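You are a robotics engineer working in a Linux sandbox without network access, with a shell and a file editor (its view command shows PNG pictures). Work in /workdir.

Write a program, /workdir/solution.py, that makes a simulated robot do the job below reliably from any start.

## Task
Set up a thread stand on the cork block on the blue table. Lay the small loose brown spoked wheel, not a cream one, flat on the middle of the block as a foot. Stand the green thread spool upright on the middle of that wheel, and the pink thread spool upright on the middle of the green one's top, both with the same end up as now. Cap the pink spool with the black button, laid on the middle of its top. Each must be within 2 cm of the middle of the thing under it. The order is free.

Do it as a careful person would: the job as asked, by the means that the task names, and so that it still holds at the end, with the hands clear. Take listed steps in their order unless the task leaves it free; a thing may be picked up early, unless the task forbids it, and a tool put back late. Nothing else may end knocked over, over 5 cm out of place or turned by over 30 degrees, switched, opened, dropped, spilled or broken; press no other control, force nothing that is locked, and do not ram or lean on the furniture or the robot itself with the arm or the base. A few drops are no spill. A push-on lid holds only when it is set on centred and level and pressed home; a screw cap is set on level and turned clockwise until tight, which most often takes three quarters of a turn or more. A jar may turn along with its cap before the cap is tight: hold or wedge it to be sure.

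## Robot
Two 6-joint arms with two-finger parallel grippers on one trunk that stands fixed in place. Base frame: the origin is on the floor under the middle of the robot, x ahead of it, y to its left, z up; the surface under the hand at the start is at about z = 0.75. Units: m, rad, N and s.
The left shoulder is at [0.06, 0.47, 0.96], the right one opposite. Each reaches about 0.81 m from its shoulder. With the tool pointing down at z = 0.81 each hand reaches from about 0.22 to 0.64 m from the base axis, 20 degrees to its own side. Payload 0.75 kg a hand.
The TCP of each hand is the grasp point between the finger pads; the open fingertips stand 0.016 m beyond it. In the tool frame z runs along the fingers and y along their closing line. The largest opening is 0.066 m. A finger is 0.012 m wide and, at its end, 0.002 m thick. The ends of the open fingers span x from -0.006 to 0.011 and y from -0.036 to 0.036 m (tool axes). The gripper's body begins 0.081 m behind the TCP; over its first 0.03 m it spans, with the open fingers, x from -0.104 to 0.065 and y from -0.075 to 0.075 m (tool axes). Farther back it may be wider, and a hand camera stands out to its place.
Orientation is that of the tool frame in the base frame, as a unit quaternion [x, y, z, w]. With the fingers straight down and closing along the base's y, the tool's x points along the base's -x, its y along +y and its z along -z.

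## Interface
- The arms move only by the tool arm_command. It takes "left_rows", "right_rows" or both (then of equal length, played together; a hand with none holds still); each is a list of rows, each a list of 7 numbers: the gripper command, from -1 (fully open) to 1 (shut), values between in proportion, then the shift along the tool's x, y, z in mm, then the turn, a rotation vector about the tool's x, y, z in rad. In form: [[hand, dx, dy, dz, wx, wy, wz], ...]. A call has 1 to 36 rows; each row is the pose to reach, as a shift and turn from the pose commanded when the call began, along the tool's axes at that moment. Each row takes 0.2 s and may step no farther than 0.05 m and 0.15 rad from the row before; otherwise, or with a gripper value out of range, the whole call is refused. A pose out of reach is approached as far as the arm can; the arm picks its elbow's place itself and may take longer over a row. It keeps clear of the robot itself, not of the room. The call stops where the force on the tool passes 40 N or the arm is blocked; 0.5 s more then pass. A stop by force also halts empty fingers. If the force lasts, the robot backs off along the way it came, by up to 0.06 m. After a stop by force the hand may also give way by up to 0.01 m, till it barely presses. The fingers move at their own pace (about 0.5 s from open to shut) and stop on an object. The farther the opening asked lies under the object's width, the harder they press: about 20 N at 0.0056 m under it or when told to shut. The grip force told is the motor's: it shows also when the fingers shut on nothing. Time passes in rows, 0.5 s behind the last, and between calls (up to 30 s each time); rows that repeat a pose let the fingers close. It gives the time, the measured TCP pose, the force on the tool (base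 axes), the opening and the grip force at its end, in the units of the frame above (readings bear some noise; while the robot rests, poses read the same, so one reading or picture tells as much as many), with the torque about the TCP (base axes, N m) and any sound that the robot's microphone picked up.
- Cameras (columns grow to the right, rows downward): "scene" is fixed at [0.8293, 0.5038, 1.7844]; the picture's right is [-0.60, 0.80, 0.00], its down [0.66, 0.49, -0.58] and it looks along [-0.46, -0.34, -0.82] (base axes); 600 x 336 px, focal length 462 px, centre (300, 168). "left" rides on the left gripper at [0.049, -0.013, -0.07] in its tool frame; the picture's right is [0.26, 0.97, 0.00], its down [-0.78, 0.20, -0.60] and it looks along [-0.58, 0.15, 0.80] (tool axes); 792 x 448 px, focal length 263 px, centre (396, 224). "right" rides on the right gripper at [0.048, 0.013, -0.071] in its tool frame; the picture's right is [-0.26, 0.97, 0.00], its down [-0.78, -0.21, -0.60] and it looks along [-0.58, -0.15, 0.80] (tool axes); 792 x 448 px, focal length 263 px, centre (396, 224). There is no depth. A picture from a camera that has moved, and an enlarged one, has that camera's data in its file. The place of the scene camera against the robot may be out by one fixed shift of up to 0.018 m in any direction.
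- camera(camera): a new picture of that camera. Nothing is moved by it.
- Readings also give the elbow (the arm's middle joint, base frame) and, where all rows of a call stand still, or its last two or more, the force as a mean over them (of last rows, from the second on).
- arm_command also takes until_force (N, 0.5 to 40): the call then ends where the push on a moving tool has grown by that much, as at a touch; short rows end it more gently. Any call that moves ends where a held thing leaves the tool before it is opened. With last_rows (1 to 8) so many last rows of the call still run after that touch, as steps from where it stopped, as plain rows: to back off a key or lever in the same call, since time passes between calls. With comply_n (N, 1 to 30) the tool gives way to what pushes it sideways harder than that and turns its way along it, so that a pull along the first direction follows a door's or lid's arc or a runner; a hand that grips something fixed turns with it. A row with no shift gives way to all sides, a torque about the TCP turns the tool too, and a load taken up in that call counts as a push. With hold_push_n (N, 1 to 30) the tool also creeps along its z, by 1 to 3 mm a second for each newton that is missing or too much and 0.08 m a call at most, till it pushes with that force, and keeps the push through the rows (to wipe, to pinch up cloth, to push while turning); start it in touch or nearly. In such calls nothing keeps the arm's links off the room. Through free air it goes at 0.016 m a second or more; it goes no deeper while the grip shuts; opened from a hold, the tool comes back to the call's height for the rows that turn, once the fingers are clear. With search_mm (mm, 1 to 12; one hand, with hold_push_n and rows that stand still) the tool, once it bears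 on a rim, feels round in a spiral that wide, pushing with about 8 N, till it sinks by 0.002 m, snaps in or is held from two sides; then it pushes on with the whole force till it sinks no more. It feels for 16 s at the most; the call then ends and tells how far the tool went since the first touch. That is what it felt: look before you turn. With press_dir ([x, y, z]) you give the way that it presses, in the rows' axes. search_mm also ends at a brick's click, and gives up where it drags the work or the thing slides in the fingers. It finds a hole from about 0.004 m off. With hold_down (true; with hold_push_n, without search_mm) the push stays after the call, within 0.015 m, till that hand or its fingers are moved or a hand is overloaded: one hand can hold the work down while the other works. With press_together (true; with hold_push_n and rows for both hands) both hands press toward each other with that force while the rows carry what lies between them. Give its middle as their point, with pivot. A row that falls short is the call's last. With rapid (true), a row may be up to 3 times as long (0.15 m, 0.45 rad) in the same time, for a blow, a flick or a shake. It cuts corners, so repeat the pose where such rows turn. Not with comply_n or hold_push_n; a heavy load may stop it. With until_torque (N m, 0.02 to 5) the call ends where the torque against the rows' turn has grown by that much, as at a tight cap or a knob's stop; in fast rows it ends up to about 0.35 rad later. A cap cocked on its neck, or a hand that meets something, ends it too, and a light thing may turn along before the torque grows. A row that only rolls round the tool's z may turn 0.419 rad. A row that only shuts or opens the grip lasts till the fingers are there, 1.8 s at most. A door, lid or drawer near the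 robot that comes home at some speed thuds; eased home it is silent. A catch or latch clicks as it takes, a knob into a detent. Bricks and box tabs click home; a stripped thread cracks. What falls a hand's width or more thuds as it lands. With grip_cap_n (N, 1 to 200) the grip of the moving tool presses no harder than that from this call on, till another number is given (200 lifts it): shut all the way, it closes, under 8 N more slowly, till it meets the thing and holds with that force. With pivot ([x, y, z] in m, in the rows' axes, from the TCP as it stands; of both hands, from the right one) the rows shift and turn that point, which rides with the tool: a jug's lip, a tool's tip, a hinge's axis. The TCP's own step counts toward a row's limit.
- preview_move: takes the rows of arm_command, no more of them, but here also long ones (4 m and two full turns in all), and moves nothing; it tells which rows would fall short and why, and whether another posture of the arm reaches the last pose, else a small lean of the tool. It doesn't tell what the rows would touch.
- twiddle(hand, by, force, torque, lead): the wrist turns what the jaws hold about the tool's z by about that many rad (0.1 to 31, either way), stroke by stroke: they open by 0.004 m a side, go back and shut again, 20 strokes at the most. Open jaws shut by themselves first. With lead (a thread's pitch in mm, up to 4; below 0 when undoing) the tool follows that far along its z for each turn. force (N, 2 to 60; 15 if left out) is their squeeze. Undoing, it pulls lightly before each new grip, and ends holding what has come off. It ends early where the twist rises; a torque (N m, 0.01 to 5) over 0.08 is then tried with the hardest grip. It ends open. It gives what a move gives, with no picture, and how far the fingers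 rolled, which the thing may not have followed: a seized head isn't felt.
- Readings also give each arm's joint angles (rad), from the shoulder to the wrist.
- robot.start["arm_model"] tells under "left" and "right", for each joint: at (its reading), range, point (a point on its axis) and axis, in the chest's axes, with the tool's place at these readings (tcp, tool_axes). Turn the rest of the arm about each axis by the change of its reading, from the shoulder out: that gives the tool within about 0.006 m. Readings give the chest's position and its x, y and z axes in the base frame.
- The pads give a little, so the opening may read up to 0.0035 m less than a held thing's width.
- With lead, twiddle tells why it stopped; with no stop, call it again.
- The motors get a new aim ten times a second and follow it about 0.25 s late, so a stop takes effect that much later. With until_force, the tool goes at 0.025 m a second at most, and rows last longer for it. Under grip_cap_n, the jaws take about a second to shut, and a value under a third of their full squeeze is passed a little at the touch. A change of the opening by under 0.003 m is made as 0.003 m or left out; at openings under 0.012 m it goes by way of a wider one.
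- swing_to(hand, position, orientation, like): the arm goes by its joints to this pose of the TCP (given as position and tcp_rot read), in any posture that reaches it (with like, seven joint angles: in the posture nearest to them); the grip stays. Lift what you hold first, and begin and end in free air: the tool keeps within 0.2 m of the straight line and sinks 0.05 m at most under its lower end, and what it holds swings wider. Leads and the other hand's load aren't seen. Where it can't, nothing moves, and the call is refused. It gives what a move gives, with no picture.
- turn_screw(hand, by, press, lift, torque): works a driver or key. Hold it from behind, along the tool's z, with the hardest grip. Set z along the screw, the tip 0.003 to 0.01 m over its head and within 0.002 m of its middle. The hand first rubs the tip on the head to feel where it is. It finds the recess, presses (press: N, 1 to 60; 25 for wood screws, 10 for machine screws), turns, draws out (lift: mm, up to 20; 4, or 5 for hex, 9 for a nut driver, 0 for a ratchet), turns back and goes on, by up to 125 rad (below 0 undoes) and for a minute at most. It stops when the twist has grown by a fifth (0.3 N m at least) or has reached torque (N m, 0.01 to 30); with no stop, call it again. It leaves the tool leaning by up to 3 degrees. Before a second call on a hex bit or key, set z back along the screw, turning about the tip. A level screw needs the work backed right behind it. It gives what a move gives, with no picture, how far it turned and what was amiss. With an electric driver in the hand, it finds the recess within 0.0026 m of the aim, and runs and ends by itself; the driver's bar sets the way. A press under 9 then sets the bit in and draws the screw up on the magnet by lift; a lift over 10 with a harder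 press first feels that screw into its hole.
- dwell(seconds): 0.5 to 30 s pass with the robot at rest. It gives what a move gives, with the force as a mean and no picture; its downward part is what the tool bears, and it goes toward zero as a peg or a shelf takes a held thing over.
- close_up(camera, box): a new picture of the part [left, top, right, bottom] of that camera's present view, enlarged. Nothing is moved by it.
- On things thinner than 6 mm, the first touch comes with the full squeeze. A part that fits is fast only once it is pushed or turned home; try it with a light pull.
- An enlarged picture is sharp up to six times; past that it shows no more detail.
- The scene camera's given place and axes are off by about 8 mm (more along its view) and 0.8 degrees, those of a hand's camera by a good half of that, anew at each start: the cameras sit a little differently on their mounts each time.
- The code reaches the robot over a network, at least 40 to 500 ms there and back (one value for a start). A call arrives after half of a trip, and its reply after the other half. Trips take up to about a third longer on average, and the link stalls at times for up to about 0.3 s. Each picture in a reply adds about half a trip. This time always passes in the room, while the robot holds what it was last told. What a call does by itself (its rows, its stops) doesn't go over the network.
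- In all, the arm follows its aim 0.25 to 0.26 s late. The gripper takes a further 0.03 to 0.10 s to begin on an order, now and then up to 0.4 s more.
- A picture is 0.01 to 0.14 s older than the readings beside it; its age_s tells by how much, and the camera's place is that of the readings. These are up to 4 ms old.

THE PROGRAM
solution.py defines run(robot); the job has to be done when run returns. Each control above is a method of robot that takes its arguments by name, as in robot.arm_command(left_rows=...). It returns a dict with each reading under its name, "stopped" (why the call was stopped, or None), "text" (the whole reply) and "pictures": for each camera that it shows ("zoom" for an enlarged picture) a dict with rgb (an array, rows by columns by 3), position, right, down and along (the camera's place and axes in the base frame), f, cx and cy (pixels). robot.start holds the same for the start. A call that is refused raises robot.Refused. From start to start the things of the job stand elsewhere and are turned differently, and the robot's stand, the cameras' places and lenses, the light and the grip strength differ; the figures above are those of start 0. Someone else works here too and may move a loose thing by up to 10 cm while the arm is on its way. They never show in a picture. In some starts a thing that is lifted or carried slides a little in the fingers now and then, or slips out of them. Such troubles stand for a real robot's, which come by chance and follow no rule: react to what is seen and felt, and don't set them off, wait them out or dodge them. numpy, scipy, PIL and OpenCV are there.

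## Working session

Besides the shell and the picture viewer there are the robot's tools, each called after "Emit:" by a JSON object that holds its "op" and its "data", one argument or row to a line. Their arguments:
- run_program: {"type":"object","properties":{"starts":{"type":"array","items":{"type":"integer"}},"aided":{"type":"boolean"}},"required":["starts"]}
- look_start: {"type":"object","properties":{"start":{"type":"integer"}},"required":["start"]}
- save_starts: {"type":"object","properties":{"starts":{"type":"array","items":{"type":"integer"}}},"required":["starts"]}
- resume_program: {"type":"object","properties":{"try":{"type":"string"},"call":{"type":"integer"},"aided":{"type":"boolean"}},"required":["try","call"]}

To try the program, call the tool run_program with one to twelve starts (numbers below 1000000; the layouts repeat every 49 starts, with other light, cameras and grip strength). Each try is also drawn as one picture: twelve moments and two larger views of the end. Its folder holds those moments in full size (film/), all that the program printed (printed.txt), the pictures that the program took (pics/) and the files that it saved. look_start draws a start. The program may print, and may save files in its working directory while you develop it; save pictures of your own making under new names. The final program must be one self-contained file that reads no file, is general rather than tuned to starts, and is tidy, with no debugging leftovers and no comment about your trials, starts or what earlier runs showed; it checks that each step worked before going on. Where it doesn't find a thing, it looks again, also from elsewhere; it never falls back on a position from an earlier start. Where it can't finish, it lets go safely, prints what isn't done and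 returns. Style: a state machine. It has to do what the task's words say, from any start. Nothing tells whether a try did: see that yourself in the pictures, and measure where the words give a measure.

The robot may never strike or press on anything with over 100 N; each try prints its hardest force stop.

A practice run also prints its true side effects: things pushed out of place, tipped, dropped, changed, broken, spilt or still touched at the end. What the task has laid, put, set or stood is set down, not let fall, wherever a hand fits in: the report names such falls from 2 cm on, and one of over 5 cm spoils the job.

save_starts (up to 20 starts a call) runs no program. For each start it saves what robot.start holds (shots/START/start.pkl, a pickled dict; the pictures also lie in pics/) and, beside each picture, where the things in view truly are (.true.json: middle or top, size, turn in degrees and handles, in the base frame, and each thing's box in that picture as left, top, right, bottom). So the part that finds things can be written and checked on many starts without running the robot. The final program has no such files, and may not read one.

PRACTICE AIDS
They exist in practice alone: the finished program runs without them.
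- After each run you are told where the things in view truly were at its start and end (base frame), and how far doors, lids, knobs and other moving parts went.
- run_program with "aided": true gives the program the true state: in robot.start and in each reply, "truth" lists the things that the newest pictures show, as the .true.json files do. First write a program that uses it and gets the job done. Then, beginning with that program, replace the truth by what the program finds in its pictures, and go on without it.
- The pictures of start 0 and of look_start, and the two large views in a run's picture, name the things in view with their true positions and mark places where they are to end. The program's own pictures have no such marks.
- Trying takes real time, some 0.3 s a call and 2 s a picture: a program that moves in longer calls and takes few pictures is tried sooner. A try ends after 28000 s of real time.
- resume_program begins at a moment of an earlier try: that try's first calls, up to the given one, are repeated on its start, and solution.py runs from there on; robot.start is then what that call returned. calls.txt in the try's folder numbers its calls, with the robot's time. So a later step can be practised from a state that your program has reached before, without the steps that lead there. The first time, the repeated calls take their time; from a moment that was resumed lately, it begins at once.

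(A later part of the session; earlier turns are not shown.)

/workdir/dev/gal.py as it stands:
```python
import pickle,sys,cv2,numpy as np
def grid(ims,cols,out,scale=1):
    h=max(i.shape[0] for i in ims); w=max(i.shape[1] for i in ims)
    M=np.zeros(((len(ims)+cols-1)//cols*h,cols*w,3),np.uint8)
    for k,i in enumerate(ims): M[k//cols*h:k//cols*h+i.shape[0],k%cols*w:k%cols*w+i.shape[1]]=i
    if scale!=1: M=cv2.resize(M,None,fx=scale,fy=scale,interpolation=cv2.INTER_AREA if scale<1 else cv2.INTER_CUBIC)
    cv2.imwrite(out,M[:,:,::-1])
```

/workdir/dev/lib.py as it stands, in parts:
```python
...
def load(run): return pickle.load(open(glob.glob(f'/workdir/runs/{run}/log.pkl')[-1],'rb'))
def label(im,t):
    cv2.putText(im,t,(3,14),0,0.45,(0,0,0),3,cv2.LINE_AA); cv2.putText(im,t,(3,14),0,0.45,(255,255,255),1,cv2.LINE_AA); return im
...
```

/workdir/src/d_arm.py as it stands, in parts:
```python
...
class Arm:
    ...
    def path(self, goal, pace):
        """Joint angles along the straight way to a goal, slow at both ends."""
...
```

```bash
cd /workdir && cat build.sh dev/hooks.py dev/lib.py dev/st.py dev/show.py dev/refit.py
```

```text
#!/bin/bash
cd /workdir
if [ "$1" = final ]; then cat src/*.py > solution.py; else cat src/*.py dev/hooks.py $1 > solution.py; fi
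python -c "import solution" && wc -l solution.py


# ---- development hooks (not part of the final program)
import pickle
LOG = {'fits': [], 'moves': [], 'calls': [], 'crops': [], 'extra': []}
TAG = ['']
np.set_printoptions(precision=1, suppress=True, linewidth=200)


def _pack(view):
    return dict(png=cv2.imencode('.png', view.rgb)[1], f=view.f, c=view.centre, p=view.pose.p, R=view.pose.R,
                blind=cv2.imencode('.png', view.blind)[1])


_fit = fit
def fit(view, kind, guess, *a, **k):
    out = _fit(view, kind, guess, *a, **k)
    if not hasattr(view, 'packed'):
        view.packed = _pack(view) if view.size[0] < 1000 else dict(f=view.f)
    LOG['fits'].append(dict(tag=TAG[0], view=view.packed, kind=kind.name, guess=(guess.p, guess.R), a=a, k=k,
                            pose=(out.pose.p, out.pose.R), q=out.quality, doubt=out.doubt))
    return out


_move = Arm.move
def _logged_move(self, goal, pace=FAST, touch=False):
    before = dict(q=self.joints.copy(), p=self.reading.p, band=self.friction.band.copy())
    path, length = self.path(goal, pace)
    _move(self, goal, pace, touch)
    LOG['moves'].append(dict(before, hand=self.hand, tag=TAG[0], goal=goal.p, qg=path[-1], qe=self.joints.copy(), pe=self.reading.p,
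                             pace=pace, touch=touch, length=length, sense=np.sign(path[-1] - path[-2]) * (np.ptp(path, axis=0) > 8e-4)))
Arm.move = _logged_move


class Spy:
    def __init__(self, robot):
        self._robot, self.start, self.Refused = robot, robot.start, robot.Refused
        self.last = robot.start
        self.truth = robot.start.get('truth')
        LOG['start'] = {k: v for k, v in robot.start.items() if k != 'pictures'}

    def __getattr__(self, name):
        def call(**kw):
            r = getattr(self._robot, name)(**kw)
            if 'left_position' in r: self.last = r
            if r.get('truth'): self.truth = r['truth']
            LOG['calls'].append((TAG[0], name, kw, {k: v for k, v in r.items() if k != 'pictures'}))
            return r
        return call


def _wrap(name):
    f = getattr(Builder, name)
    def g(self):
        TAG[0] = name + ' ' + (self.job.kind.name.split()[0] if self.job else '')
        out = f(self)
        LOG['extra'].append((self.robot.last['clock'], TAG[0], out.name, self.level, self.arm.hand,
                             {k.name: p.p for k, p in self.places.items()}, self.held and (self.held.p, self.held.R), turn_of(self.arm.skew),
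                             self.job and (self.job.cost, self.job.take, self.job.leave, self.job.spot)))
        return out
    setattr(Builder, name, g)
for _s in State:
    if _s is not State.ENDED: _wrap(_s.name.lower())
_scene = Builder.scene_view
def _scene_saved(self):
    v = _scene(self)
    LOG.setdefault('scenes', []).append(_pack(v))
    return v
Builder.scene_view = _scene_saved


_run = run
def run(robot):
    try:
        _run(Spy(robot))
    finally:
        pickle.dump(LOG, open('log.pkl', 'wb'))
import glob,pickle,json,sys,time
for _f in sorted(glob.glob('/workdir/src/*.py')): exec(compile(open(_f).read(),_f,'exec'))
sys.path.insert(0,'/workdir/dev')
from gal import grid
np.set_printoptions(precision=2,suppress=True,linewidth=190)
KINDS={k.name:k for k in STAND}
def draw(view,kind,pose,im=None,col=(255,255,0),sp=5):
    im=view.rgb.copy() if im is None else im
    pts,n,o=outline(view,kind,pose,sp)
    for u in view.project(pose.apply(pts)): cv2.circle(im,(int(u[0]*16-8),int(u[1]*16-8)),14,col,-1,cv2.LINE_AA,4)
    return im
def crop(im,uv,r=150):
    im=cv2.copyMakeBorder(im,r,r,r,r,0); u,v=np.clip(uv,0,[im.shape[1]-2*r,im.shape[0]-2*r]).astype(int); return im[v:v+2*r,u:u+2*r].copy()
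def truth(r):
    T=r['truth'] if 'truth' in r else r['things']; g=lambda n:[t for t in T if t['name']==n]
    L=g('sanding block')[:1]+g('spare wheel')[:1]+g('thread spool')[:2]+g('button')[:1]
    return {k:Pose(np.r_[t['centre'][:2],t['foot_top_z'][0]],turn(np.radians(t['yaw'])*UP)) for k,t in zip(STAND,L)}
def unpack(d):
    v=View(dict(rgb=cv2.imdecode(d['png'],1),f=d['f'],cx=d['c'][0],cy=d['c'][1]),Pose(d['p'],d['R']))
    v.blind=cv2.imdecode(d['blind'],0); return v
def load(run): return pickle.load(open(glob.glob(f'/workdir/runs/{run}/log.pkl')[-1],'rb'))
def label(im,t):
    cv2.putText(im,t,(3,14),0,0.45,(0,0,0),3,cv2.LINE_AA); cv2.putText(im,t,(3,14),0,0.45,(255,255,255),1,cv2.LINE_AA); return im
def tile(v,k,pose,text,size=300,guess=None):
    im=v.rgb.copy(); im[v.blind>0]=im[v.blind>0]*0.7+[50,0,0]
    if guess is not None: draw(v,k,guess,im,(255,0,255),9)
    draw(v,k,pose,im)
    c=pose.p+pose.R[:,2]*k.height/2; r=int(np.clip(v.scale(c)*max(k.radius*1.5,k.height*0.8),40,300))
    return label(cv2.resize(crop(im,v.project(c),r),(size,size),interpolation=cv2.INTER_AREA if 2*r>size else cv2.INTER_CUBIC),text)
from lib import *
np.set_printoptions(precision=1,suppress=True,linewidth=200)
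for run in sys.argv[1].split(','):
    L=load(run); print(run)
    for t,tag,nxt,lv,h,pl,held,skew,job in L['extra']:
        qs=[f['q'] for f in L['fits'] if f['tag']==tag]
        print(' %5.0f %-15s>%-8s L%d %s'%(t,tag,nxt,lv,h[0]),'held',held and held[0]*1000,'skew',np.degrees(skew),'job', job and '%.1f l%.0f'%(job[0],np.degrees(np.arcsin(-job[1][2,0]))), job and job[3])
from lib import *
import re
ims=[]
for run in sys.argv[1].split(','):
  L=load(run)
  for i,f in enumerate(L['fits']):
    t=f"{i} {f['tag']} | {f['kind']}"
    if re.search(sys.argv[2],t) and 'png' in f['view'] and f['kind'] in KINDS:
        ims.append(tile(unpack(f['view']),KINDS[f['kind']],Pose(*f['pose']),f"{i} {f['tag'][:26]} q{f['q']:.2f}",int(sys.argv[4]) if len(sys.argv)>4 else 300))
print(len(ims)); grid(ims[:30],int(sys.argv[3]) if len(sys.argv)>3 else 5,'/workdir/view/m0.png')
from lib import *
import re
ims=[]
for run in sys.argv[1].split(','):
  L=load(run)
  for i,f in enumerate(L['fits']):
    t=f"{i} {f['tag']} | {f['kind']}"
    if re.search(sys.argv[2],t) and 'png' in f['view']:
        v=unpack(f['view']); k=KINDS[f['kind']]; g=Pose(*f['guess'])
        r=fit(v,k,g,*f['a'],**f['k']); c=search(v,k,g.p,0.015)
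        print(t,'q %.2f -> %.2f'%(f['q'],r.quality),'d',(r.pose.p-f['pose'][0])*1000,'cam',(r.pose.p-v.pose.p)@v.pose.R*1000,'tilt',np.degrees(r.pose.R[:2,2]),'search',[round(s,2) for s,p in c])
        ims.append(tile(v,k,r.pose,f"{i} {f['tag'][:26]} q{r.quality:.2f}",260))
grid(ims[:30],6,'/workdir/view/m0.png')
```

```bash
cd /workdir/dev && python st.py 008_start9,008_start12 | cut -c1-170 | head -80; cat ../runs/008_start9/printed.txt | head -30; ls ../runs/008_start9
```

```text
008_start9
    22 prepare        >CHOOSE   L1 l held None skew [0. 0. 0.] job None None
    22 choose         >INSPECT  L1 l held None skew [0. 0. 0.] job 1.7 l8 None
    30 inspect brown  >CHOOSE   L1 l held None skew [-0.9  0.4  0. ] job 1.7 l8 None
    30 choose brown   >APPROACH L1 l held None skew [-0.9  0.4  0. ] job 1.7 l8 None
    41 approach brown >GRIP     L1 l held None skew [ 0.7  0.8 -0.2] job 2.0 l15 None
    73 grip brown     >CARRY    L1 l held [ 3.3  0.  18. ] skew [1.  0.9 0.6] job 2.0 l15 None
    80 recover brown  >CHOOSE   L1 l held None skew [1.  0.9 0.6] job 2.0 l15 None
    80 choose brown   >FIND     L1 l held None skew [1.  0.9 0.6] job 2.0 l15 None
    90 find brown     >CHOOSE   L1 l held None skew [1.  0.9 0.6] job 2.0 l15 None
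    90 choose brown   >INSPECT  L1 l held None skew [1.  0.9 0.6] job 2.9 l21 None
    97 inspect brown  >CHOOSE   L1 l held None skew [-0.6  1.2  0.6] job 2.9 l21 None
    97 choose brown   >APPROACH L1 l held None skew [-0.6  1.2  0.6] job 2.9 l21 None
   108 approach brown >GRIP     L1 l held None skew [1.  0.9 0.9] job 2.8 l15 None
   140 grip brown     >CARRY    L1 l held [ 3.   0.1 18. ] skew [1.  0.9 0.8] job 2.8 l15 None
   150 carry brown    >SET_DOWN L1 l held [ 3.1  0.1 17.8] skew [1.  0.9 0.8] job 2.8 l15 None
   164 recover brown  >CHOOSE   L1 l held None skew [0.1 1.8 3.1] job 2.8 l15 None
   164 choose brown   >FIND     L1 l held None skew [0.1 1.8 3.1] job 2.8 l15 None
   169 find brown     >CHOOSE   L1 l held None skew [0.1 1.8 3.1] job 2.8 l15 None
   174 recover brown  >CHOOSE   L1 l held None skew [0.1 1.8 3.1] job 2.8 l15 None
   179 recover brown  >CHOOSE   L1 l held None skew [0.1 1.8 3.1] job 2.8 l15 None
   183 recover brown  >CHOOSE   L1 l held None skew [0.1 1.8 3.1] job 2.8 l15 None
   187 recover brown  >CHOOSE   L1 l held None skew [0.1 1.8 3.1] job 2.8 l15 None
   192 recover brown  >CHOOSE   L1 l held None skew [0.1 1.8 3.1] job 2.8 l15 None
   197 recover brown  >CHOOSE   L1 l held None skew [0.1 1.8 3.1] job 2.8 l15 None
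   202 recover brown  >CHOOSE   L1 l held None skew [0.1 1.8 3.1] job 2.8 l15 None
   207 recover brown  >CHOOSE   L1 l held None skew [0.1 1.8 3.1] job 2.8 l15 None
   211 recover brown  >CHOOSE   L1 l held None skew [0.1 1.8 3.1] job 2.8 l15 None
   216 recover brown  >CHOOSE   L1 l held None skew [0.1 1.8 3.1] job 2.8 l15 None
   222 recover brown  >CHOOSE   L1 l held None skew [0.1 1.8 3.1] job 2.8 l15 None
   231 finish brown   >ENDED    L1 l held None skew [0.1 1.8 3.1] job 2.8 l15 None
008_start12
    13 recover        >CHOOSE   L1 l held None skew [0. 0. 0.] job None None
    23 choose         >INSPECT  L1 l held None skew [0. 0. 0.] job 0.3 l8 None
    30 recover brown  >CHOOSE   L1 l held None skew [0. 0. 0.] job 0.3 l8 None
    30 choose brown   >FIND     L1 l held None skew [0. 0. 0.] job 0.3 l8 None
    34 find brown     >CHOOSE   L1 l held None skew [0. 0. 0.] job 0.3 l8 None
    34 choose brown   >INSPECT  L1 l held None skew [0. 0. 0.] job 0.3 l8 None
    38 inspect brown  >CHOOSE   L1 l held None skew [ 0.3  0.1 -0. ] job 0.3 l8 None
    38 choose brown   >APPROACH L1 l held None skew [ 0.3  0.1 -0. ] job 0.3 l8 None
    46 approach brown >GRIP     L1 l held None skew [ 0.4  0.6 -1.1] job 1.0 l-0 None
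    68 grip brown     >CARRY    L1 l held [ 3.7  0.1 16.3] skew [ 0.4  0.7 -1.2] job 1.0 l-0 None
    73 carry brown    >SET_DOWN L1 l held [ 3.7  0.1 16.3] skew [ 0.4  0.7 -1.2] job 1.0 l-0 None
    84 set_down brown >RELEASE  L1 l held [ 3.6  0.1 16.5] skew [ 0.5  0.8 -1.3] job 1.0 l-0 None
    89 release brown  >INSPECT  L2 l held None skew [ 0.5  0.8 -1.3] job 1.0 l-0 None
    94 inspect brown  >CHOOSE   L2 l held None skew [ 0.5  0.7 -1.3] job 1.0 l-0 None
    94 choose brown   >APPROACH L2 l held None skew [ 0.5  0.7 -1.3] job 0.1 l8 None
   100 recover green  >CHOOSE   L2 l held None skew [ 0.5  0.7 -1.3] job 0.1 l8 None
   100 choose green   >FIND     L2 l held None skew [ 0.5  0.7 -1.3] job 0.1 l8 None
   141 find green     >CHOOSE   L2 r held None skew [0. 0. 0.] job 0.1 l8 None
   141 choose green   >APPROACH L2 l held None skew [ 0.5  0.7 -1.3] job 2.3 l-10 None
   152 recover green  >CHOOSE   L2 l held None skew [ 0.5  0.7 -1.3] job 2.3 l-10 None
   152 choose green   >FIND     L2 l held None skew [ 0.5  0.7 -1.3] job 2.3 l-10 None
   190 find green     >CHOOSE   L2 r held None skew [0. 0. 0.] job 2.3 l-10 None
   190 choose green   >APPROACH L2 l held None skew [ 0.5  0.7 -1.3] job 2.2 l-10 None
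   200 recover green  >CHOOSE   L2 l held None skew [ 0.5  0.7 -1.3] job 2.2 l-10 None
   200 choose green   >FIND     L2 l held None skew [ 0.5  0.7 -1.3] job 2.2 l-10 None
   239 find green     >CHOOSE   L2 r held None skew [0. 0. 0.] job 2.2 l-10 None
   239 choose green   >APPROACH L2 l held None skew [ 0.5  0.7 -1.3] job 2.2 l-10 None
   249 recover green  >CHOOSE   L2 l held None skew [ 0.5  0.7 -1.3] job 2.2 l-10 None
   249 choose green   >FIND     L2 l held None skew [ 0.5  0.7 -1.3] job 2.2 l-10 None
   288 find green     >CHOOSE   L2 r held None skew [0. 0. 0.] job 2.2 l-10 None
   288 choose green   >APPROACH L2 l held None skew [ 0.5  0.7 -1.3] job 2.2 l-10 None
   299 recover green  >CHOOSE   L2 l held None skew [ 0.5  0.7 -1.3] job 2.2 l-10 None
   299 choose green   >FIND     L2 l held None skew [ 0.5  0.7 -1.3] job 2.2 l-10 None
   338 find green     >CHOOSE   L2 r held None skew [0. 0. 0.] job 2.2 l-10 None
   338 choose green   >APPROACH L2 l held None skew [ 0.5  0.7 -1.3] job 2.3 l-10 None
   349 recover green  >CHOOSE   L2 l held None skew [ 0.5  0.7 -1.3] job 2.3 l-10 None
   349 choose green   >FIND     L2 l held None skew [ 0.5  0.7 -1.3] job 2.3 l-10 None
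   388 find green     >CHOOSE   L2 r held None skew [0. 0. 0.] job 2.3 l-10 None
   388 choose green   >APPROACH L2 l held None skew [ 0.5  0.7 -1.3] job 2.2 l-10 None
   399 recover green  >CHOOSE   L2 l held None skew [ 0.5  0.7 -1.3] job 2.2 l-10 None
   399 choose green   >FIND     L2 l held None skew [ 0.5  0.7 -1.3] job 2.2 l-10 None
   438 find green     >CHOOSE   L2 r held None skew [0. 0. 0.] job 2.2 l-10 None
   438 choose green   >APPROACH L2 l held None skew [ 0.5  0.7 -1.3] job 2.3 l-10 None
   449 recover green  >CHOOSE   L2 l held None skew [ 0.5  0.7 -1.3] job 2.3 l-10 None
   449 choose green   >FIND     L2 l held None skew [ 0.5  0.7 -1.3] job 2.3 l-10 None
   488 find green     >CHOOSE   L2 r held None skew [0. 0. 0.] job 2.3 l-10 None
   488 choose green   >APPROACH L2 l held None skew [ 0.5  0.7 -1.3] job 2.3 l-10 None
   498 recover green  >CHOOSE   L2 l held None skew [ 0.5  0.7 -1.3] job 2.3 l-10 None
CARRY: the left arm was stopped: stopped in row 8 (left hand): the held thing left the tool; the commanded pose is now the measured one
SET_DOWN: the left arm was stopped: stopped in row 8 (left hand): the held thing left the tool; the commanded pose is now the measured one
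CHOOSE: neither hand can take the brown wheel
CHOOSE: neither hand can take the brown wheel
CHOOSE: neither hand can take the brown wheel
CHOOSE: neither hand can take the brown wheel
CHOOSE: neither hand can take the brown wheel
CHOOSE: neither hand can take the brown wheel
CHOOSE: neither hand can take the brown wheel
CHOOSE: neither hand can take the brown wheel
CHOOSE: neither hand can take the brown wheel
CHOOSE: neither hand can take the brown wheel
CHOOSE: neither hand can take the brown wheel
CHOOSE: neither hand can take the brown wheel
Not done. Not known to be in place: brown wheel, green spool, pink spool, black button
calls.txt
film
film.png
log.pkl
pics
printed.txt
solution.py
```

View /workdir/runs/008_start9/film.png

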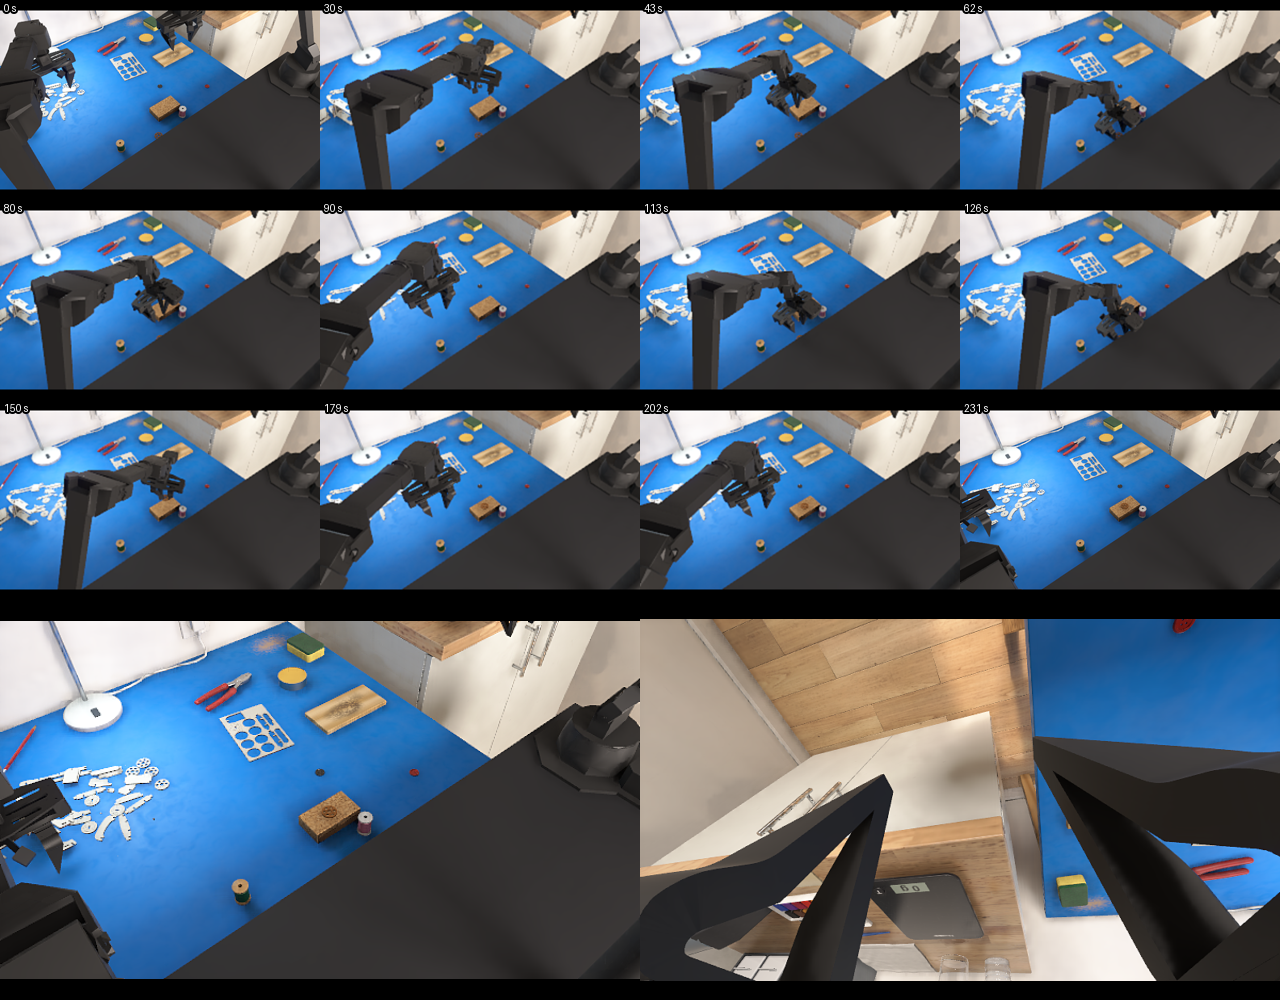

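```bash
cd /workdir/dev && cat > calls.py <<'EOF'
from lib import *
L=load(sys.argv[1]); a,b=float(sys.argv[2]),float(sys.argv[3])
t=0
for i,(tag,name,kw,r) in enumerate(L['calls']):
    t=r.get('clock',t)
    if a<=t<=b and name=='arm_command':
        h='left' if 'left_rows' in kw else 'right'
        rows=np.array(kw[h+'_rows'])
        print(i+1,'%.1f'%t,tag,h[0],len(rows),'g%.2f'%rows[-1,0],'p',np.array(r[h+'_position'])*1000,'open %.1f'%(r[h+'_opening']*1000),'ff',r[h+'_finger_force'],'F',r[h+'_wrist_force'],r['stopped'] or '', r.get('sound',''))
        if len(sys.argv)>4 and r['stopped']: print(r['text'])
EOF
python calls.py 008_start9 55 165 1; python show.py 008_start9 "(grip|carry|set_down) brown" 6 250
```

```text
27 55.0 grip brown l 7 g-0.36 p [226.2  94.  766.2] open 45.4 ff 1.8 F [2.8, -5.6, 7.2]  
29 57.3 grip brown l 6 g-0.36 p [227.9  96.9 766.2] open 45.0 ff 0.1 F [-2.0, 4.3, -1.1]  
31 59.7 grip brown l 7 g-0.36 p [227.8  96.  766. ] open 44.2 ff 0.0 F [0.4, 5.1, 6.0]  
33 61.9 grip brown l 6 g-0.36 p [226.9  95.1 766.4] open 45.0 ff 0.0 F [1.4, -1.8, -1.0]  
35 64.0 grip brown l 6 g-0.36 p [226.7  94.7 766.2] open 45.6 ff 1.7 F [1.7, -0.5, 6.0]  
37 66.2 grip brown l 6 g-0.36 p [226.   96.1 766.1] open 45.0 ff 0.3 F [2.6, -3.8, -1.4]  
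39 68.5 grip brown l 6 g-0.36 p [226.8  95.4 766.2] open 45.0 ff 0.0 F [-4.7, 7.7, 1.8]  
41 70.4 grip brown l 4 g1.00 p [227.5  94.4 766.2] open 29.6 ff 32.6 F [-2.8, 5.6, 0.9]  
43 73.4 grip brown l 10 g1.00 p [227.4  95.9 787.3] open 29.6 ff 33.0 F [4.5, -6.7, -3.4]  
45 76.2 carry brown l 9 g1.00 p [226.1  97.4 844.3] open 0.0 ff 22.8 F [-0.1, 0.0, -1.1] stopped in row 8 (left hand): the held thing left the tool; the commanded pose is now the measured one 
clock: 76.2
left_position: [0.2261, 0.0974, 0.8443]
left_tcp_rot: [0.99, 0.07, -0.122, 0.013]
left_wrist_force: [-0.1, 0.0, -1.1]
left_ft_torque: [-0.15, -0.1, 0.07]
left_opening: 0.0
left_finger_force: 22.8
left_joint angles: [1.04, 0.419, 0.0, 1.763, 0.264, 1.063, -2.103]
left_elbow: [0.1489, 0.3181, 1.2102]
right_position: [0.2981, -0.47, 1.0198]
right_tcp_rot: [0.001, 1.0, 0.011, 0.003]
right_wrist_force: [0.4, -0.1, 0.2]
right_ft_torque: [0.03, -0.02, -0.02]
right_opening: 0.066
right_finger_force: 0.1
right_joint angles: [-0.019, -0.394, 0.0, 2.1, 0.023, 1.431, -0.021]
right_elbow: [0.0003, -0.4691, 1.26]
left joints allow a turn about the tool's z of: [0.873, -5.061]
chest position: [0.0002, -0.0001, 0.96]
chest axes: [[1.0, 0.0, 0.0], [0.0, 1.0, 0.0], [0.0, 0.0, 1.0]]
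stopped in row 8 (left hand): the held thing left the tool; the commanded pose is now the measured one
46 77.9 recover brown l 4 g-0.36 p [226.   97.4 844.3] open 45.2 ff 0.2 F [-0.3, 0.8, -0.1]  
47 80.0 recover brown l 7 g-0.36 p [223.4  95.6 876.7] open 45.2 ff 0.1 F [6.7, -9.9, -0.7]  
48 85.2 find brown l 22 g-0.36 p [237.1 162.2 935.3] open 45.2 ff 0.0 F [6.9, -12.0, -0.2]  
49 90.2 find brown l 22 g-0.36 p [247.7 221.7 982.4] open 45.2 ff 0.1 F [-0.4, 1.9, -2.5]  
51 96.7 inspect brown l 20 g-1.00 p [281.1  39.4 918.6] open 66.0 ff 0.1 F [-3.0, 6.7, -0.9]  
53 104.3 approach brown l 30 g-1.00 p [250.  108.4 874.9] open 66.0 ff 0.1 F [-1.0, 3.6, -0.8]  
56 107.5 approach brown l 7 g-1.00 p [240.4 102.  871.1] open 66.0 ff 0.1 F [1.3, 1.1, -4.1]  
58 109.5 grip brown l 4 g-0.36 p [240.3 101.5 871.2] open 45.0 ff 0.1 F [4.9, -4.6, -2.2]  
59 112.7 grip brown l 12 g-0.36 p [223.8  98.1 819.2] open 45.0 ff 0.0 F [-1.5, 2.8, -1.4]  
61 116.3 grip brown l 13 g-0.36 p [214.3  98.9 776.3] open 45.0 ff 0.0 F [-2.5, 6.2, -1.7]  
63 118.9 grip brown l 8 g-0.36 p [212.9  97.7 767.4] open 45.0 ff 0.1 F [1.2, -0.9, -2.1]  
65 121.3 grip brown l 7 g-0.36 p [213.   96.7 766.1] open 45.0 ff 0.1 F [-1.8, 4.5, -0.6]  
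67 123.5 grip brown l 6 g-0.36 p [213.3  97.6 767.8] open 45.0 ff 0.1 F [1.5, -2.6, -2.5]  
69 126.0 grip brown l 7 g-0.36 p [213.2  96.3 766.1] open 45.0 ff 0.5 F [3.7, -5.1, -0.2]  
71 128.2 grip brown l 6 g-0.36 p [212.2  98.1 768.4] open 45.0 ff 0.0 F [-1.6, 2.5, -0.1]  
73 130.6 grip brown l 7 g-0.36 p [212.   96.8 766.1] open 45.2 ff 0.2 F [-2.0, 3.1, 1.6]  
75 132.8 grip brown l 6 g-0.36 p [212.3  97.7 766.8] open 45.0 ff 0.2 F [1.4, -1.7, -3.8]  
77 135.2 grip brown l 7 g-0.36 p [212.1  96.8 766. ] open 45.0 ff 0.4 F [1.2, -1.1, -0.1]  
79 137.2 grip brown l 4 g1.00 p [212.4  96.9 766.1] open 29.2 ff 32.4 F [1.6, -0.3, 0.5]  
81 140.2 grip brown l 10 g1.00 p [212.9  95.7 791.2] open 29.2 ff 32.8 F [2.5, -6.3, -2.7]  
83 143.1 carry brown l 9 g1.00 p [212.1  96.5 846.2] open 29.2 ff 33.3 F [0.8, -2.7, 0.2]  
84 149.8 carry brown l 30 g1.00 p [303.1   1.3 844.1] open 29.2 ff 32.4 F [-6.0, 9.1, -2.8]  
86 152.9 set_down brown l 10 g1.00 p [311.6 -14.  822.2] open 29.2 ff 33.0 F [-1.5, 3.3, -2.8]  
88 156.8 set_down brown l 14 g1.00 p [306.7   2.1 804. ] open 29.2 ff 33.4 F [5.7, -10.2, -2.4]  
91 159.9 set_down brown l 8 g1.00 p [304.2   2.1 801. ] open 0.0 ff 23.9 F [1.9, -3.1, 0.9] stopped in row 8 (left hand): the held thing left the tool; the commanded pose is now the measured one 
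clock: 159.9
left_position: [0.3042, 0.0021, 0.801]
left_tcp_rot: [0.539, 0.831, -0.07, 0.12]
left_wrist_force: [1.9, -3.1, 0.9]
left_ft_torque: [0.25, 0.19, 0.0]
left_opening: 0.0
left_finger_force: 23.9
left_joint angles: [1.087, 0.641, 0.0, 1.539, 0.007, 0.682, -0.07]
left_elbow: [0.1649, 0.2687, 1.1649]
right_position: [0.2983, -0.4697, 1.0198]
right_tcp_rot: [0.0, 1.0, 0.01, 0.004]
right_wrist_force: [-0.2, 0.6, 0.3]
right_ft_torque: [-0.01, 0.02, 0.01]
right_opening: 0.066
right_finger_force: 0.1
right_joint angles: [-0.017, -0.394, 0.0, 2.1, 0.021, 1.429, -0.021]
right_elbow: [0.0003, -0.4691, 1.26]
left joints allow a turn about the tool's z of: [2.967, -3.142]
chest position: [0.0002, -0.0001, 0.96]
chest axes: [[1.0, 0.0, 0.0], [0.0, 1.0, 0.0], [0.0, 0.0, 1.0]]
stopped in row 8 (left hand): the held thing left the tool; the commanded pose is now the measured one
92 161.6 recover brown l 4 g-0.36 p [304.4   2.2 800.9] open 45.2 ff 0.0 F [1.5, -2.7, 0.4]  
93 164.3 recover brown l 10 g-0.36 p [303.3   1.3 876.8] open 45.2 ff 0.2 F [-0.9, -0.6, -1.6]  
29
```

View /workdir/view/m0.png

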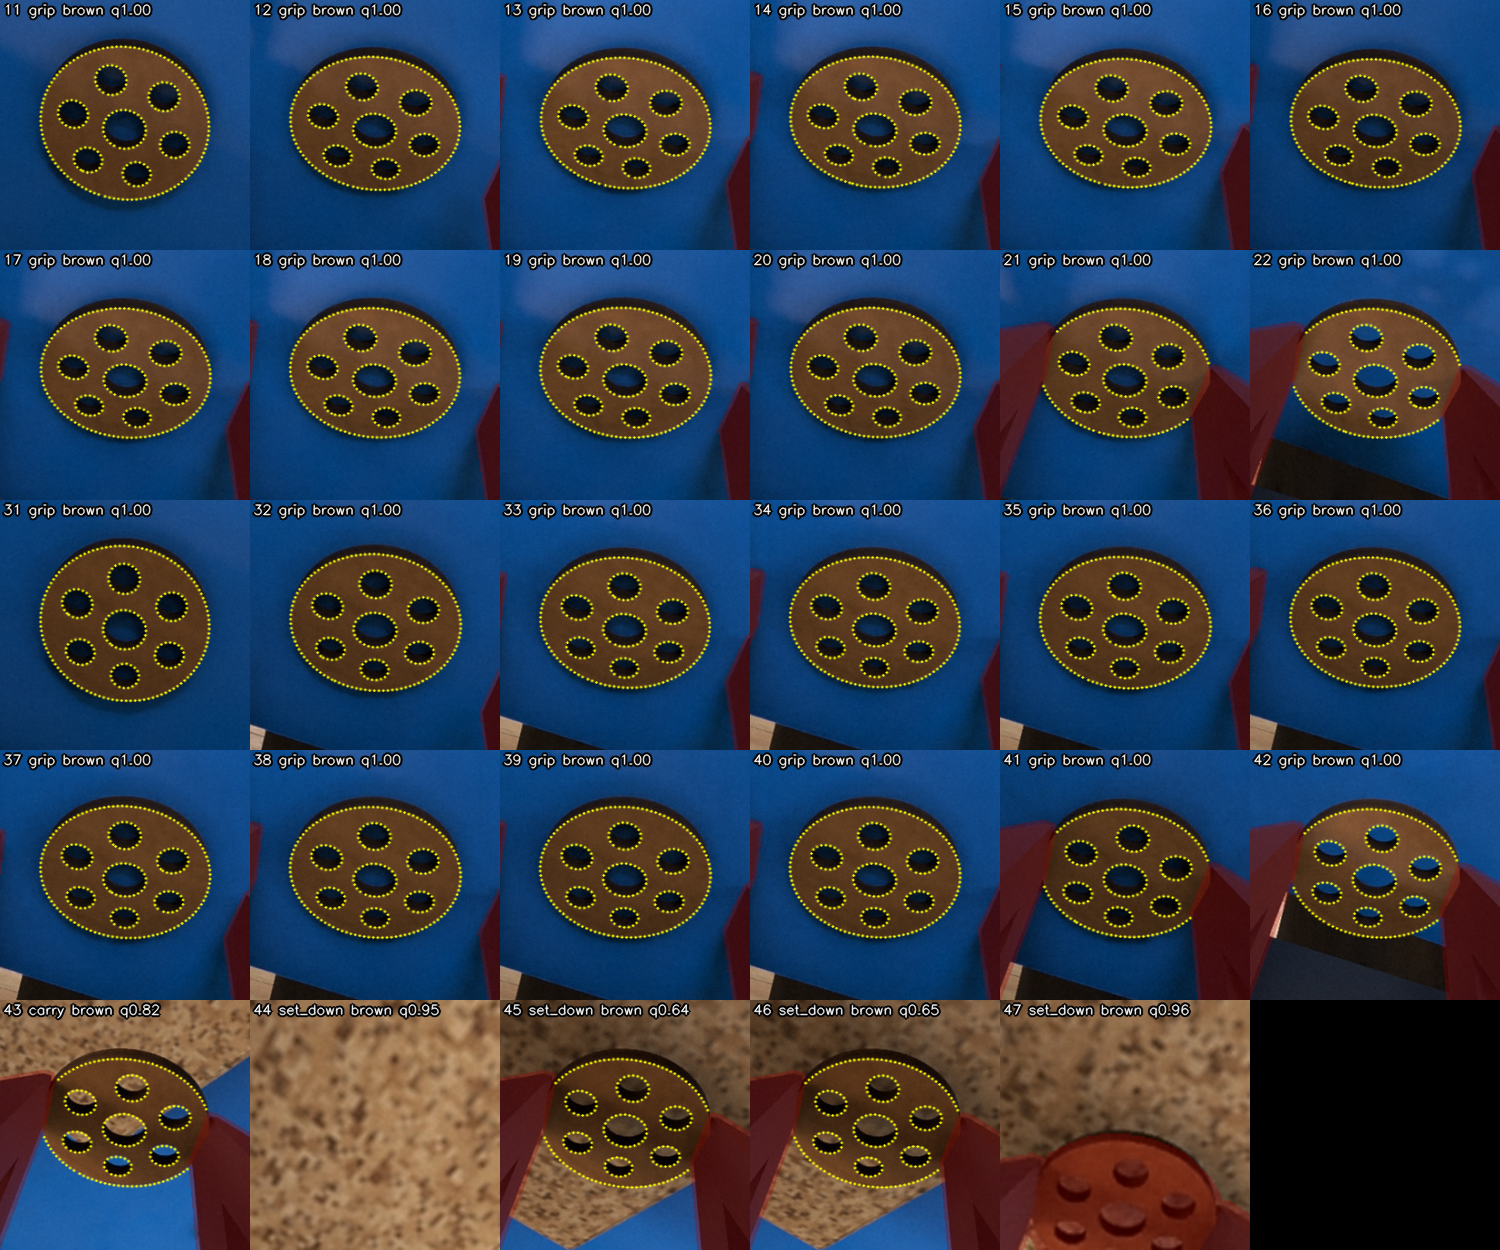

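```bash
cd /workdir/dev && ls ../runs/008_start12/pics | head -70 | tr '\n' ' '; sed -n 1,60p ../runs/008_start12/calls.txt | cut -c1-90 | tail -32; python - <<'EOF'
from lib import *
L=load('008_start12')
for t,tag,nxt,lv,h,pl,held,skew,job in L['extra'][:22]:
    print(t,tag,{k[:5]:np.round(v*1000) for k,v in pl.items()})
EOF
```

```text
000_left.json 000_left.png 000_right.json 000_right.png 000_scene.json 000_scene.png 001_zoom.json 001_zoom.png 002_zoom.json 002_zoom.png 003_zoom.json 003_zoom.png 004_zoom.json 004_zoom.png 005_zoom.json 005_zoom.png 006_zoom.json 006_zoom.png 007_zoom.json 007_zoom.png 008_zoom.json 008_zoom.png 009_zoom.json 009_zoom.png 019_left.json 019_left.png 023_left.json 023_left.png 025_left.json 025_left.png 028_left.json 028_left.png 029_zoom.json 029_zoom.png 031_zoom.json 031_zoom.png 035_zoom.json 035_zoom.png 038_zoom.json 038_zoom.png 040_zoom.json 040_zoom.png 042_zoom.json 042_zoom.png 045_zoom.json 045_zoom.png 047_zoom.json 047_zoom.png 049_zoom.json 049_zoom.png 052_zoom.json 052_zoom.png 056_zoom.json 056_zoom.png 058_left.json 058_left.png 061_zoom.json 061_zoom.png 062_left.json 062_left.png 064_zoom.json 064_zoom.png 065_left.json 065_left.png 073_left.json 073_left.png 074_zoom.json 074_zoom.png 077_left.json 077_left.png 29 50.7 s close_up
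30 54.1 s arm_command
31 54.2 s close_up
32 56.8 s arm_command
33 56.8 s close_up
34 59.0 s arm_command
35 59.0 s close_up
36 61.0 s arm_command
37 61.0 s close_up
38 63.2 s arm_command
39 63.2 s close_up
40 65.0 s arm_command
41 65.1 s close_up
42 67.8 s arm_command
43 67.9 s close_up
44 70.2 s arm_command
45 73.2 s arm_command
46 73.3 s close_up
47 75.8 s arm_command
48 75.9 s camera
49 79.3 s arm_command
50 79.4 s close_up
51 79.7 s camera
52 81.9 s arm_command
53 81.9 s close_up
54 82.2 s camera
55 84.3 s arm_command
56 86.3 s arm_command
57 89.3 s arm_command
58 91.5 s arm_command
59 94.2 s arm_command
60 94.2 s camera
12.9 recover  {'cork ': array([385., 171., 738.]), 'brown': array([292., 211., 744.]), 'green': array([264., 269., 749.]), 'pink ': array([228., -39., 747.]), 'black': array([420., 104., 749.])}
22.6 choose  {'cork ': array([385., 171., 738.]), 'brown': array([292., 211., 744.]), 'green': array([264., 269., 749.]), 'pink ': array([228., -39., 747.]), 'black': array([420., 104., 749.])}
29.8 recover brown {'brown': array([292., 211., 744.]), 'green': array([264., 269., 749.]), 'pink ': array([228., -39., 747.]), 'black': array([420., 104., 749.])}
29.8 choose brown {'brown': array([292., 211., 744.]), 'green': array([264., 269., 749.]), 'pink ': array([228., -39., 747.]), 'black': array([420., 104., 749.])}
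33.6 find brown {'brown': array([292., 211., 744.]), 'green': array([264., 269., 749.]), 'pink ': array([228., -39., 747.]), 'black': array([420., 104., 749.]), 'cork ': array([390., 193., 750.])}
33.6 choose brown {'brown': array([292., 211., 744.]), 'green': array([264., 269., 749.]), 'pink ': array([228., -39., 747.]), 'black': array([420., 104., 749.]), 'cork ': array([390., 193., 750.])}
37.9 inspect brown {'brown': array([292., 211., 744.]), 'green': array([264., 269., 749.]), 'pink ': array([228., -39., 747.]), 'black': array([420., 104., 749.]), 'cork ': array([387., 194., 751.])}
37.9 choose brown {'brown': array([292., 211., 744.]), 'green': array([264., 269., 749.]), 'pink ': array([228., -39., 747.]), 'black': array([420., 104., 749.]), 'cork ': array([387., 194., 751.])}
45.7 approach brown {'brown': array([287., 236., 750.]), 'green': array([264., 269., 749.]), 'pink ': array([228., -39., 747.]), 'black': array([420., 104., 749.]), 'cork ': array([387., 194., 751.])}
67.8 grip brown {'brown': array([287., 235., 749.]), 'green': array([264., 269., 749.]), 'pink ': array([228., -39., 747.]), 'black': array([420., 104., 749.]), 'cork ': array([387., 194., 751.])}
73.2 carry brown {'brown': array([287., 235., 749.]), 'green': array([264., 269., 749.]), 'pink ': array([228., -39., 747.]), 'black': array([420., 104., 749.]), 'cork ': array([387., 194., 751.])}
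84.3 set_down brown {'brown': array([287., 235., 749.]), 'green': array([264., 269., 749.]), 'pink ': array([228., -39., 747.]), 'black': array([420., 104., 749.]), 'cork ': array([385., 194., 749.])}
89.3 release brown {'brown': array([386., 195., 781.]), 'green': array([264., 269., 749.]), 'pink ': array([228., -39., 747.]), 'black': array([420., 104., 749.]), 'cork ': array([385., 194., 749.])}
94.2 inspect brown {'brown': array([385., 194., 781.]), 'green': array([264., 269., 749.]), 'pink ': array([228., -39., 747.]), 'black': array([420., 104., 749.]), 'cork ': array([384., 193., 751.])}
94.2 choose brown {'brown': array([385., 194., 781.]), 'green': array([264., 269., 749.]), 'pink ': array([228., -39., 747.]), 'black': array([420., 104., 749.]), 'cork ': array([384., 193., 751.])}
100.2 recover green {'brown': array([385., 194., 781.]), 'pink ': array([228., -39., 747.]), 'black': array([420., 104., 749.]), 'cork ': array([384., 193., 751.])}
100.2 choose green {'brown': array([385., 194., 781.]), 'pink ': array([228., -39., 747.]), 'black': array([420., 104., 749.]), 'cork ': array([384., 193., 751.])}
141.3 find green {'brown': array([385., 194., 781.]), 'pink ': array([228., -39., 747.]), 'black': array([420., 104., 749.]), 'cork ': array([384., 193., 751.]), 'green': array([225., 194., 747.])}
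141.3 choose green {'brown': array([385., 194., 781.]), 'pink ': array([228., -39., 747.]), 'black': array([420., 104., 749.]), 'cork ': array([384., 193., 751.]), 'green': array([225., 194., 747.])}
151.8 recover green {'brown': array([385., 194., 781.]), 'pink ': array([228., -39., 747.]), 'black': array([420., 104., 749.]), 'cork ': array([384., 193., 751.])}
151.8 choose green {'brown': array([385., 194., 781.]), 'pink ': array([228., -39., 747.]), 'black': array([420., 104., 749.]), 'cork ': array([384., 193., 751.])}
190.3 find green {'brown': array([385., 194., 781.]), 'pink ': array([228., -39., 747.]), 'black': array([420., 104., 749.]), 'cork ': array([384., 193., 751.]), 'green': array([225., 193., 747.])}
```

View /workdir/runs/008_start12/film.png

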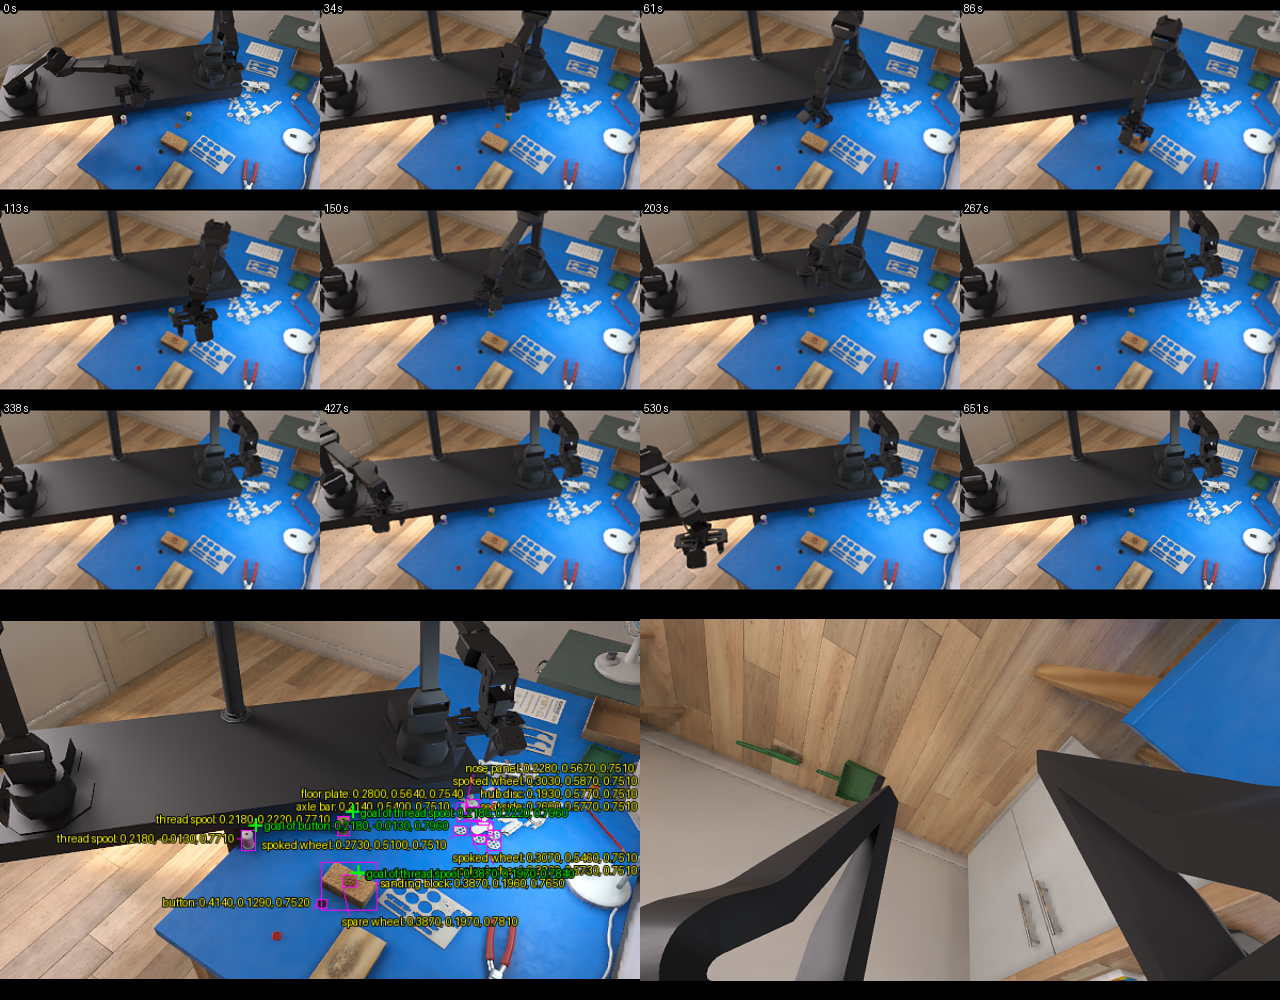

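```bash
cd /workdir/dev && ls ../runs/008_start12/pics/*left.png | sed -n 10,22p | tr '\n' ' '; python - <<'EOF'
from lib import *
import os
fs=sorted(glob.glob('/workdir/runs/008_start12/pics/*_left.png'))
ims=[label(cv2.imread(f)[...,::-1].copy(),os.path.basename(f)) for f in fs[8:14]]
grid(ims,2,'/workdir/view/m0.png')
EOF
```

```text
../runs/008_start12/pics/077_left.png ../runs/008_start12/pics/081_left.png ../runs/008_start12/pics/083_left.png ../runs/008_start12/pics/086_left.png ../runs/008_start12/pics/109_left.png ../runs/008_start12/pics/112_left.png ../runs/008_start12/pics/115_left.png ../runs/008_start12/pics/117_left.png ../runs/008_start12/pics/139_left.png ../runs/008_start12/pics/143_left.png ../runs/008_start12/pics/145_left.png ../runs/008_start12/pics/147_left.png ../runs/008_start12/pics/169_left.png 
```

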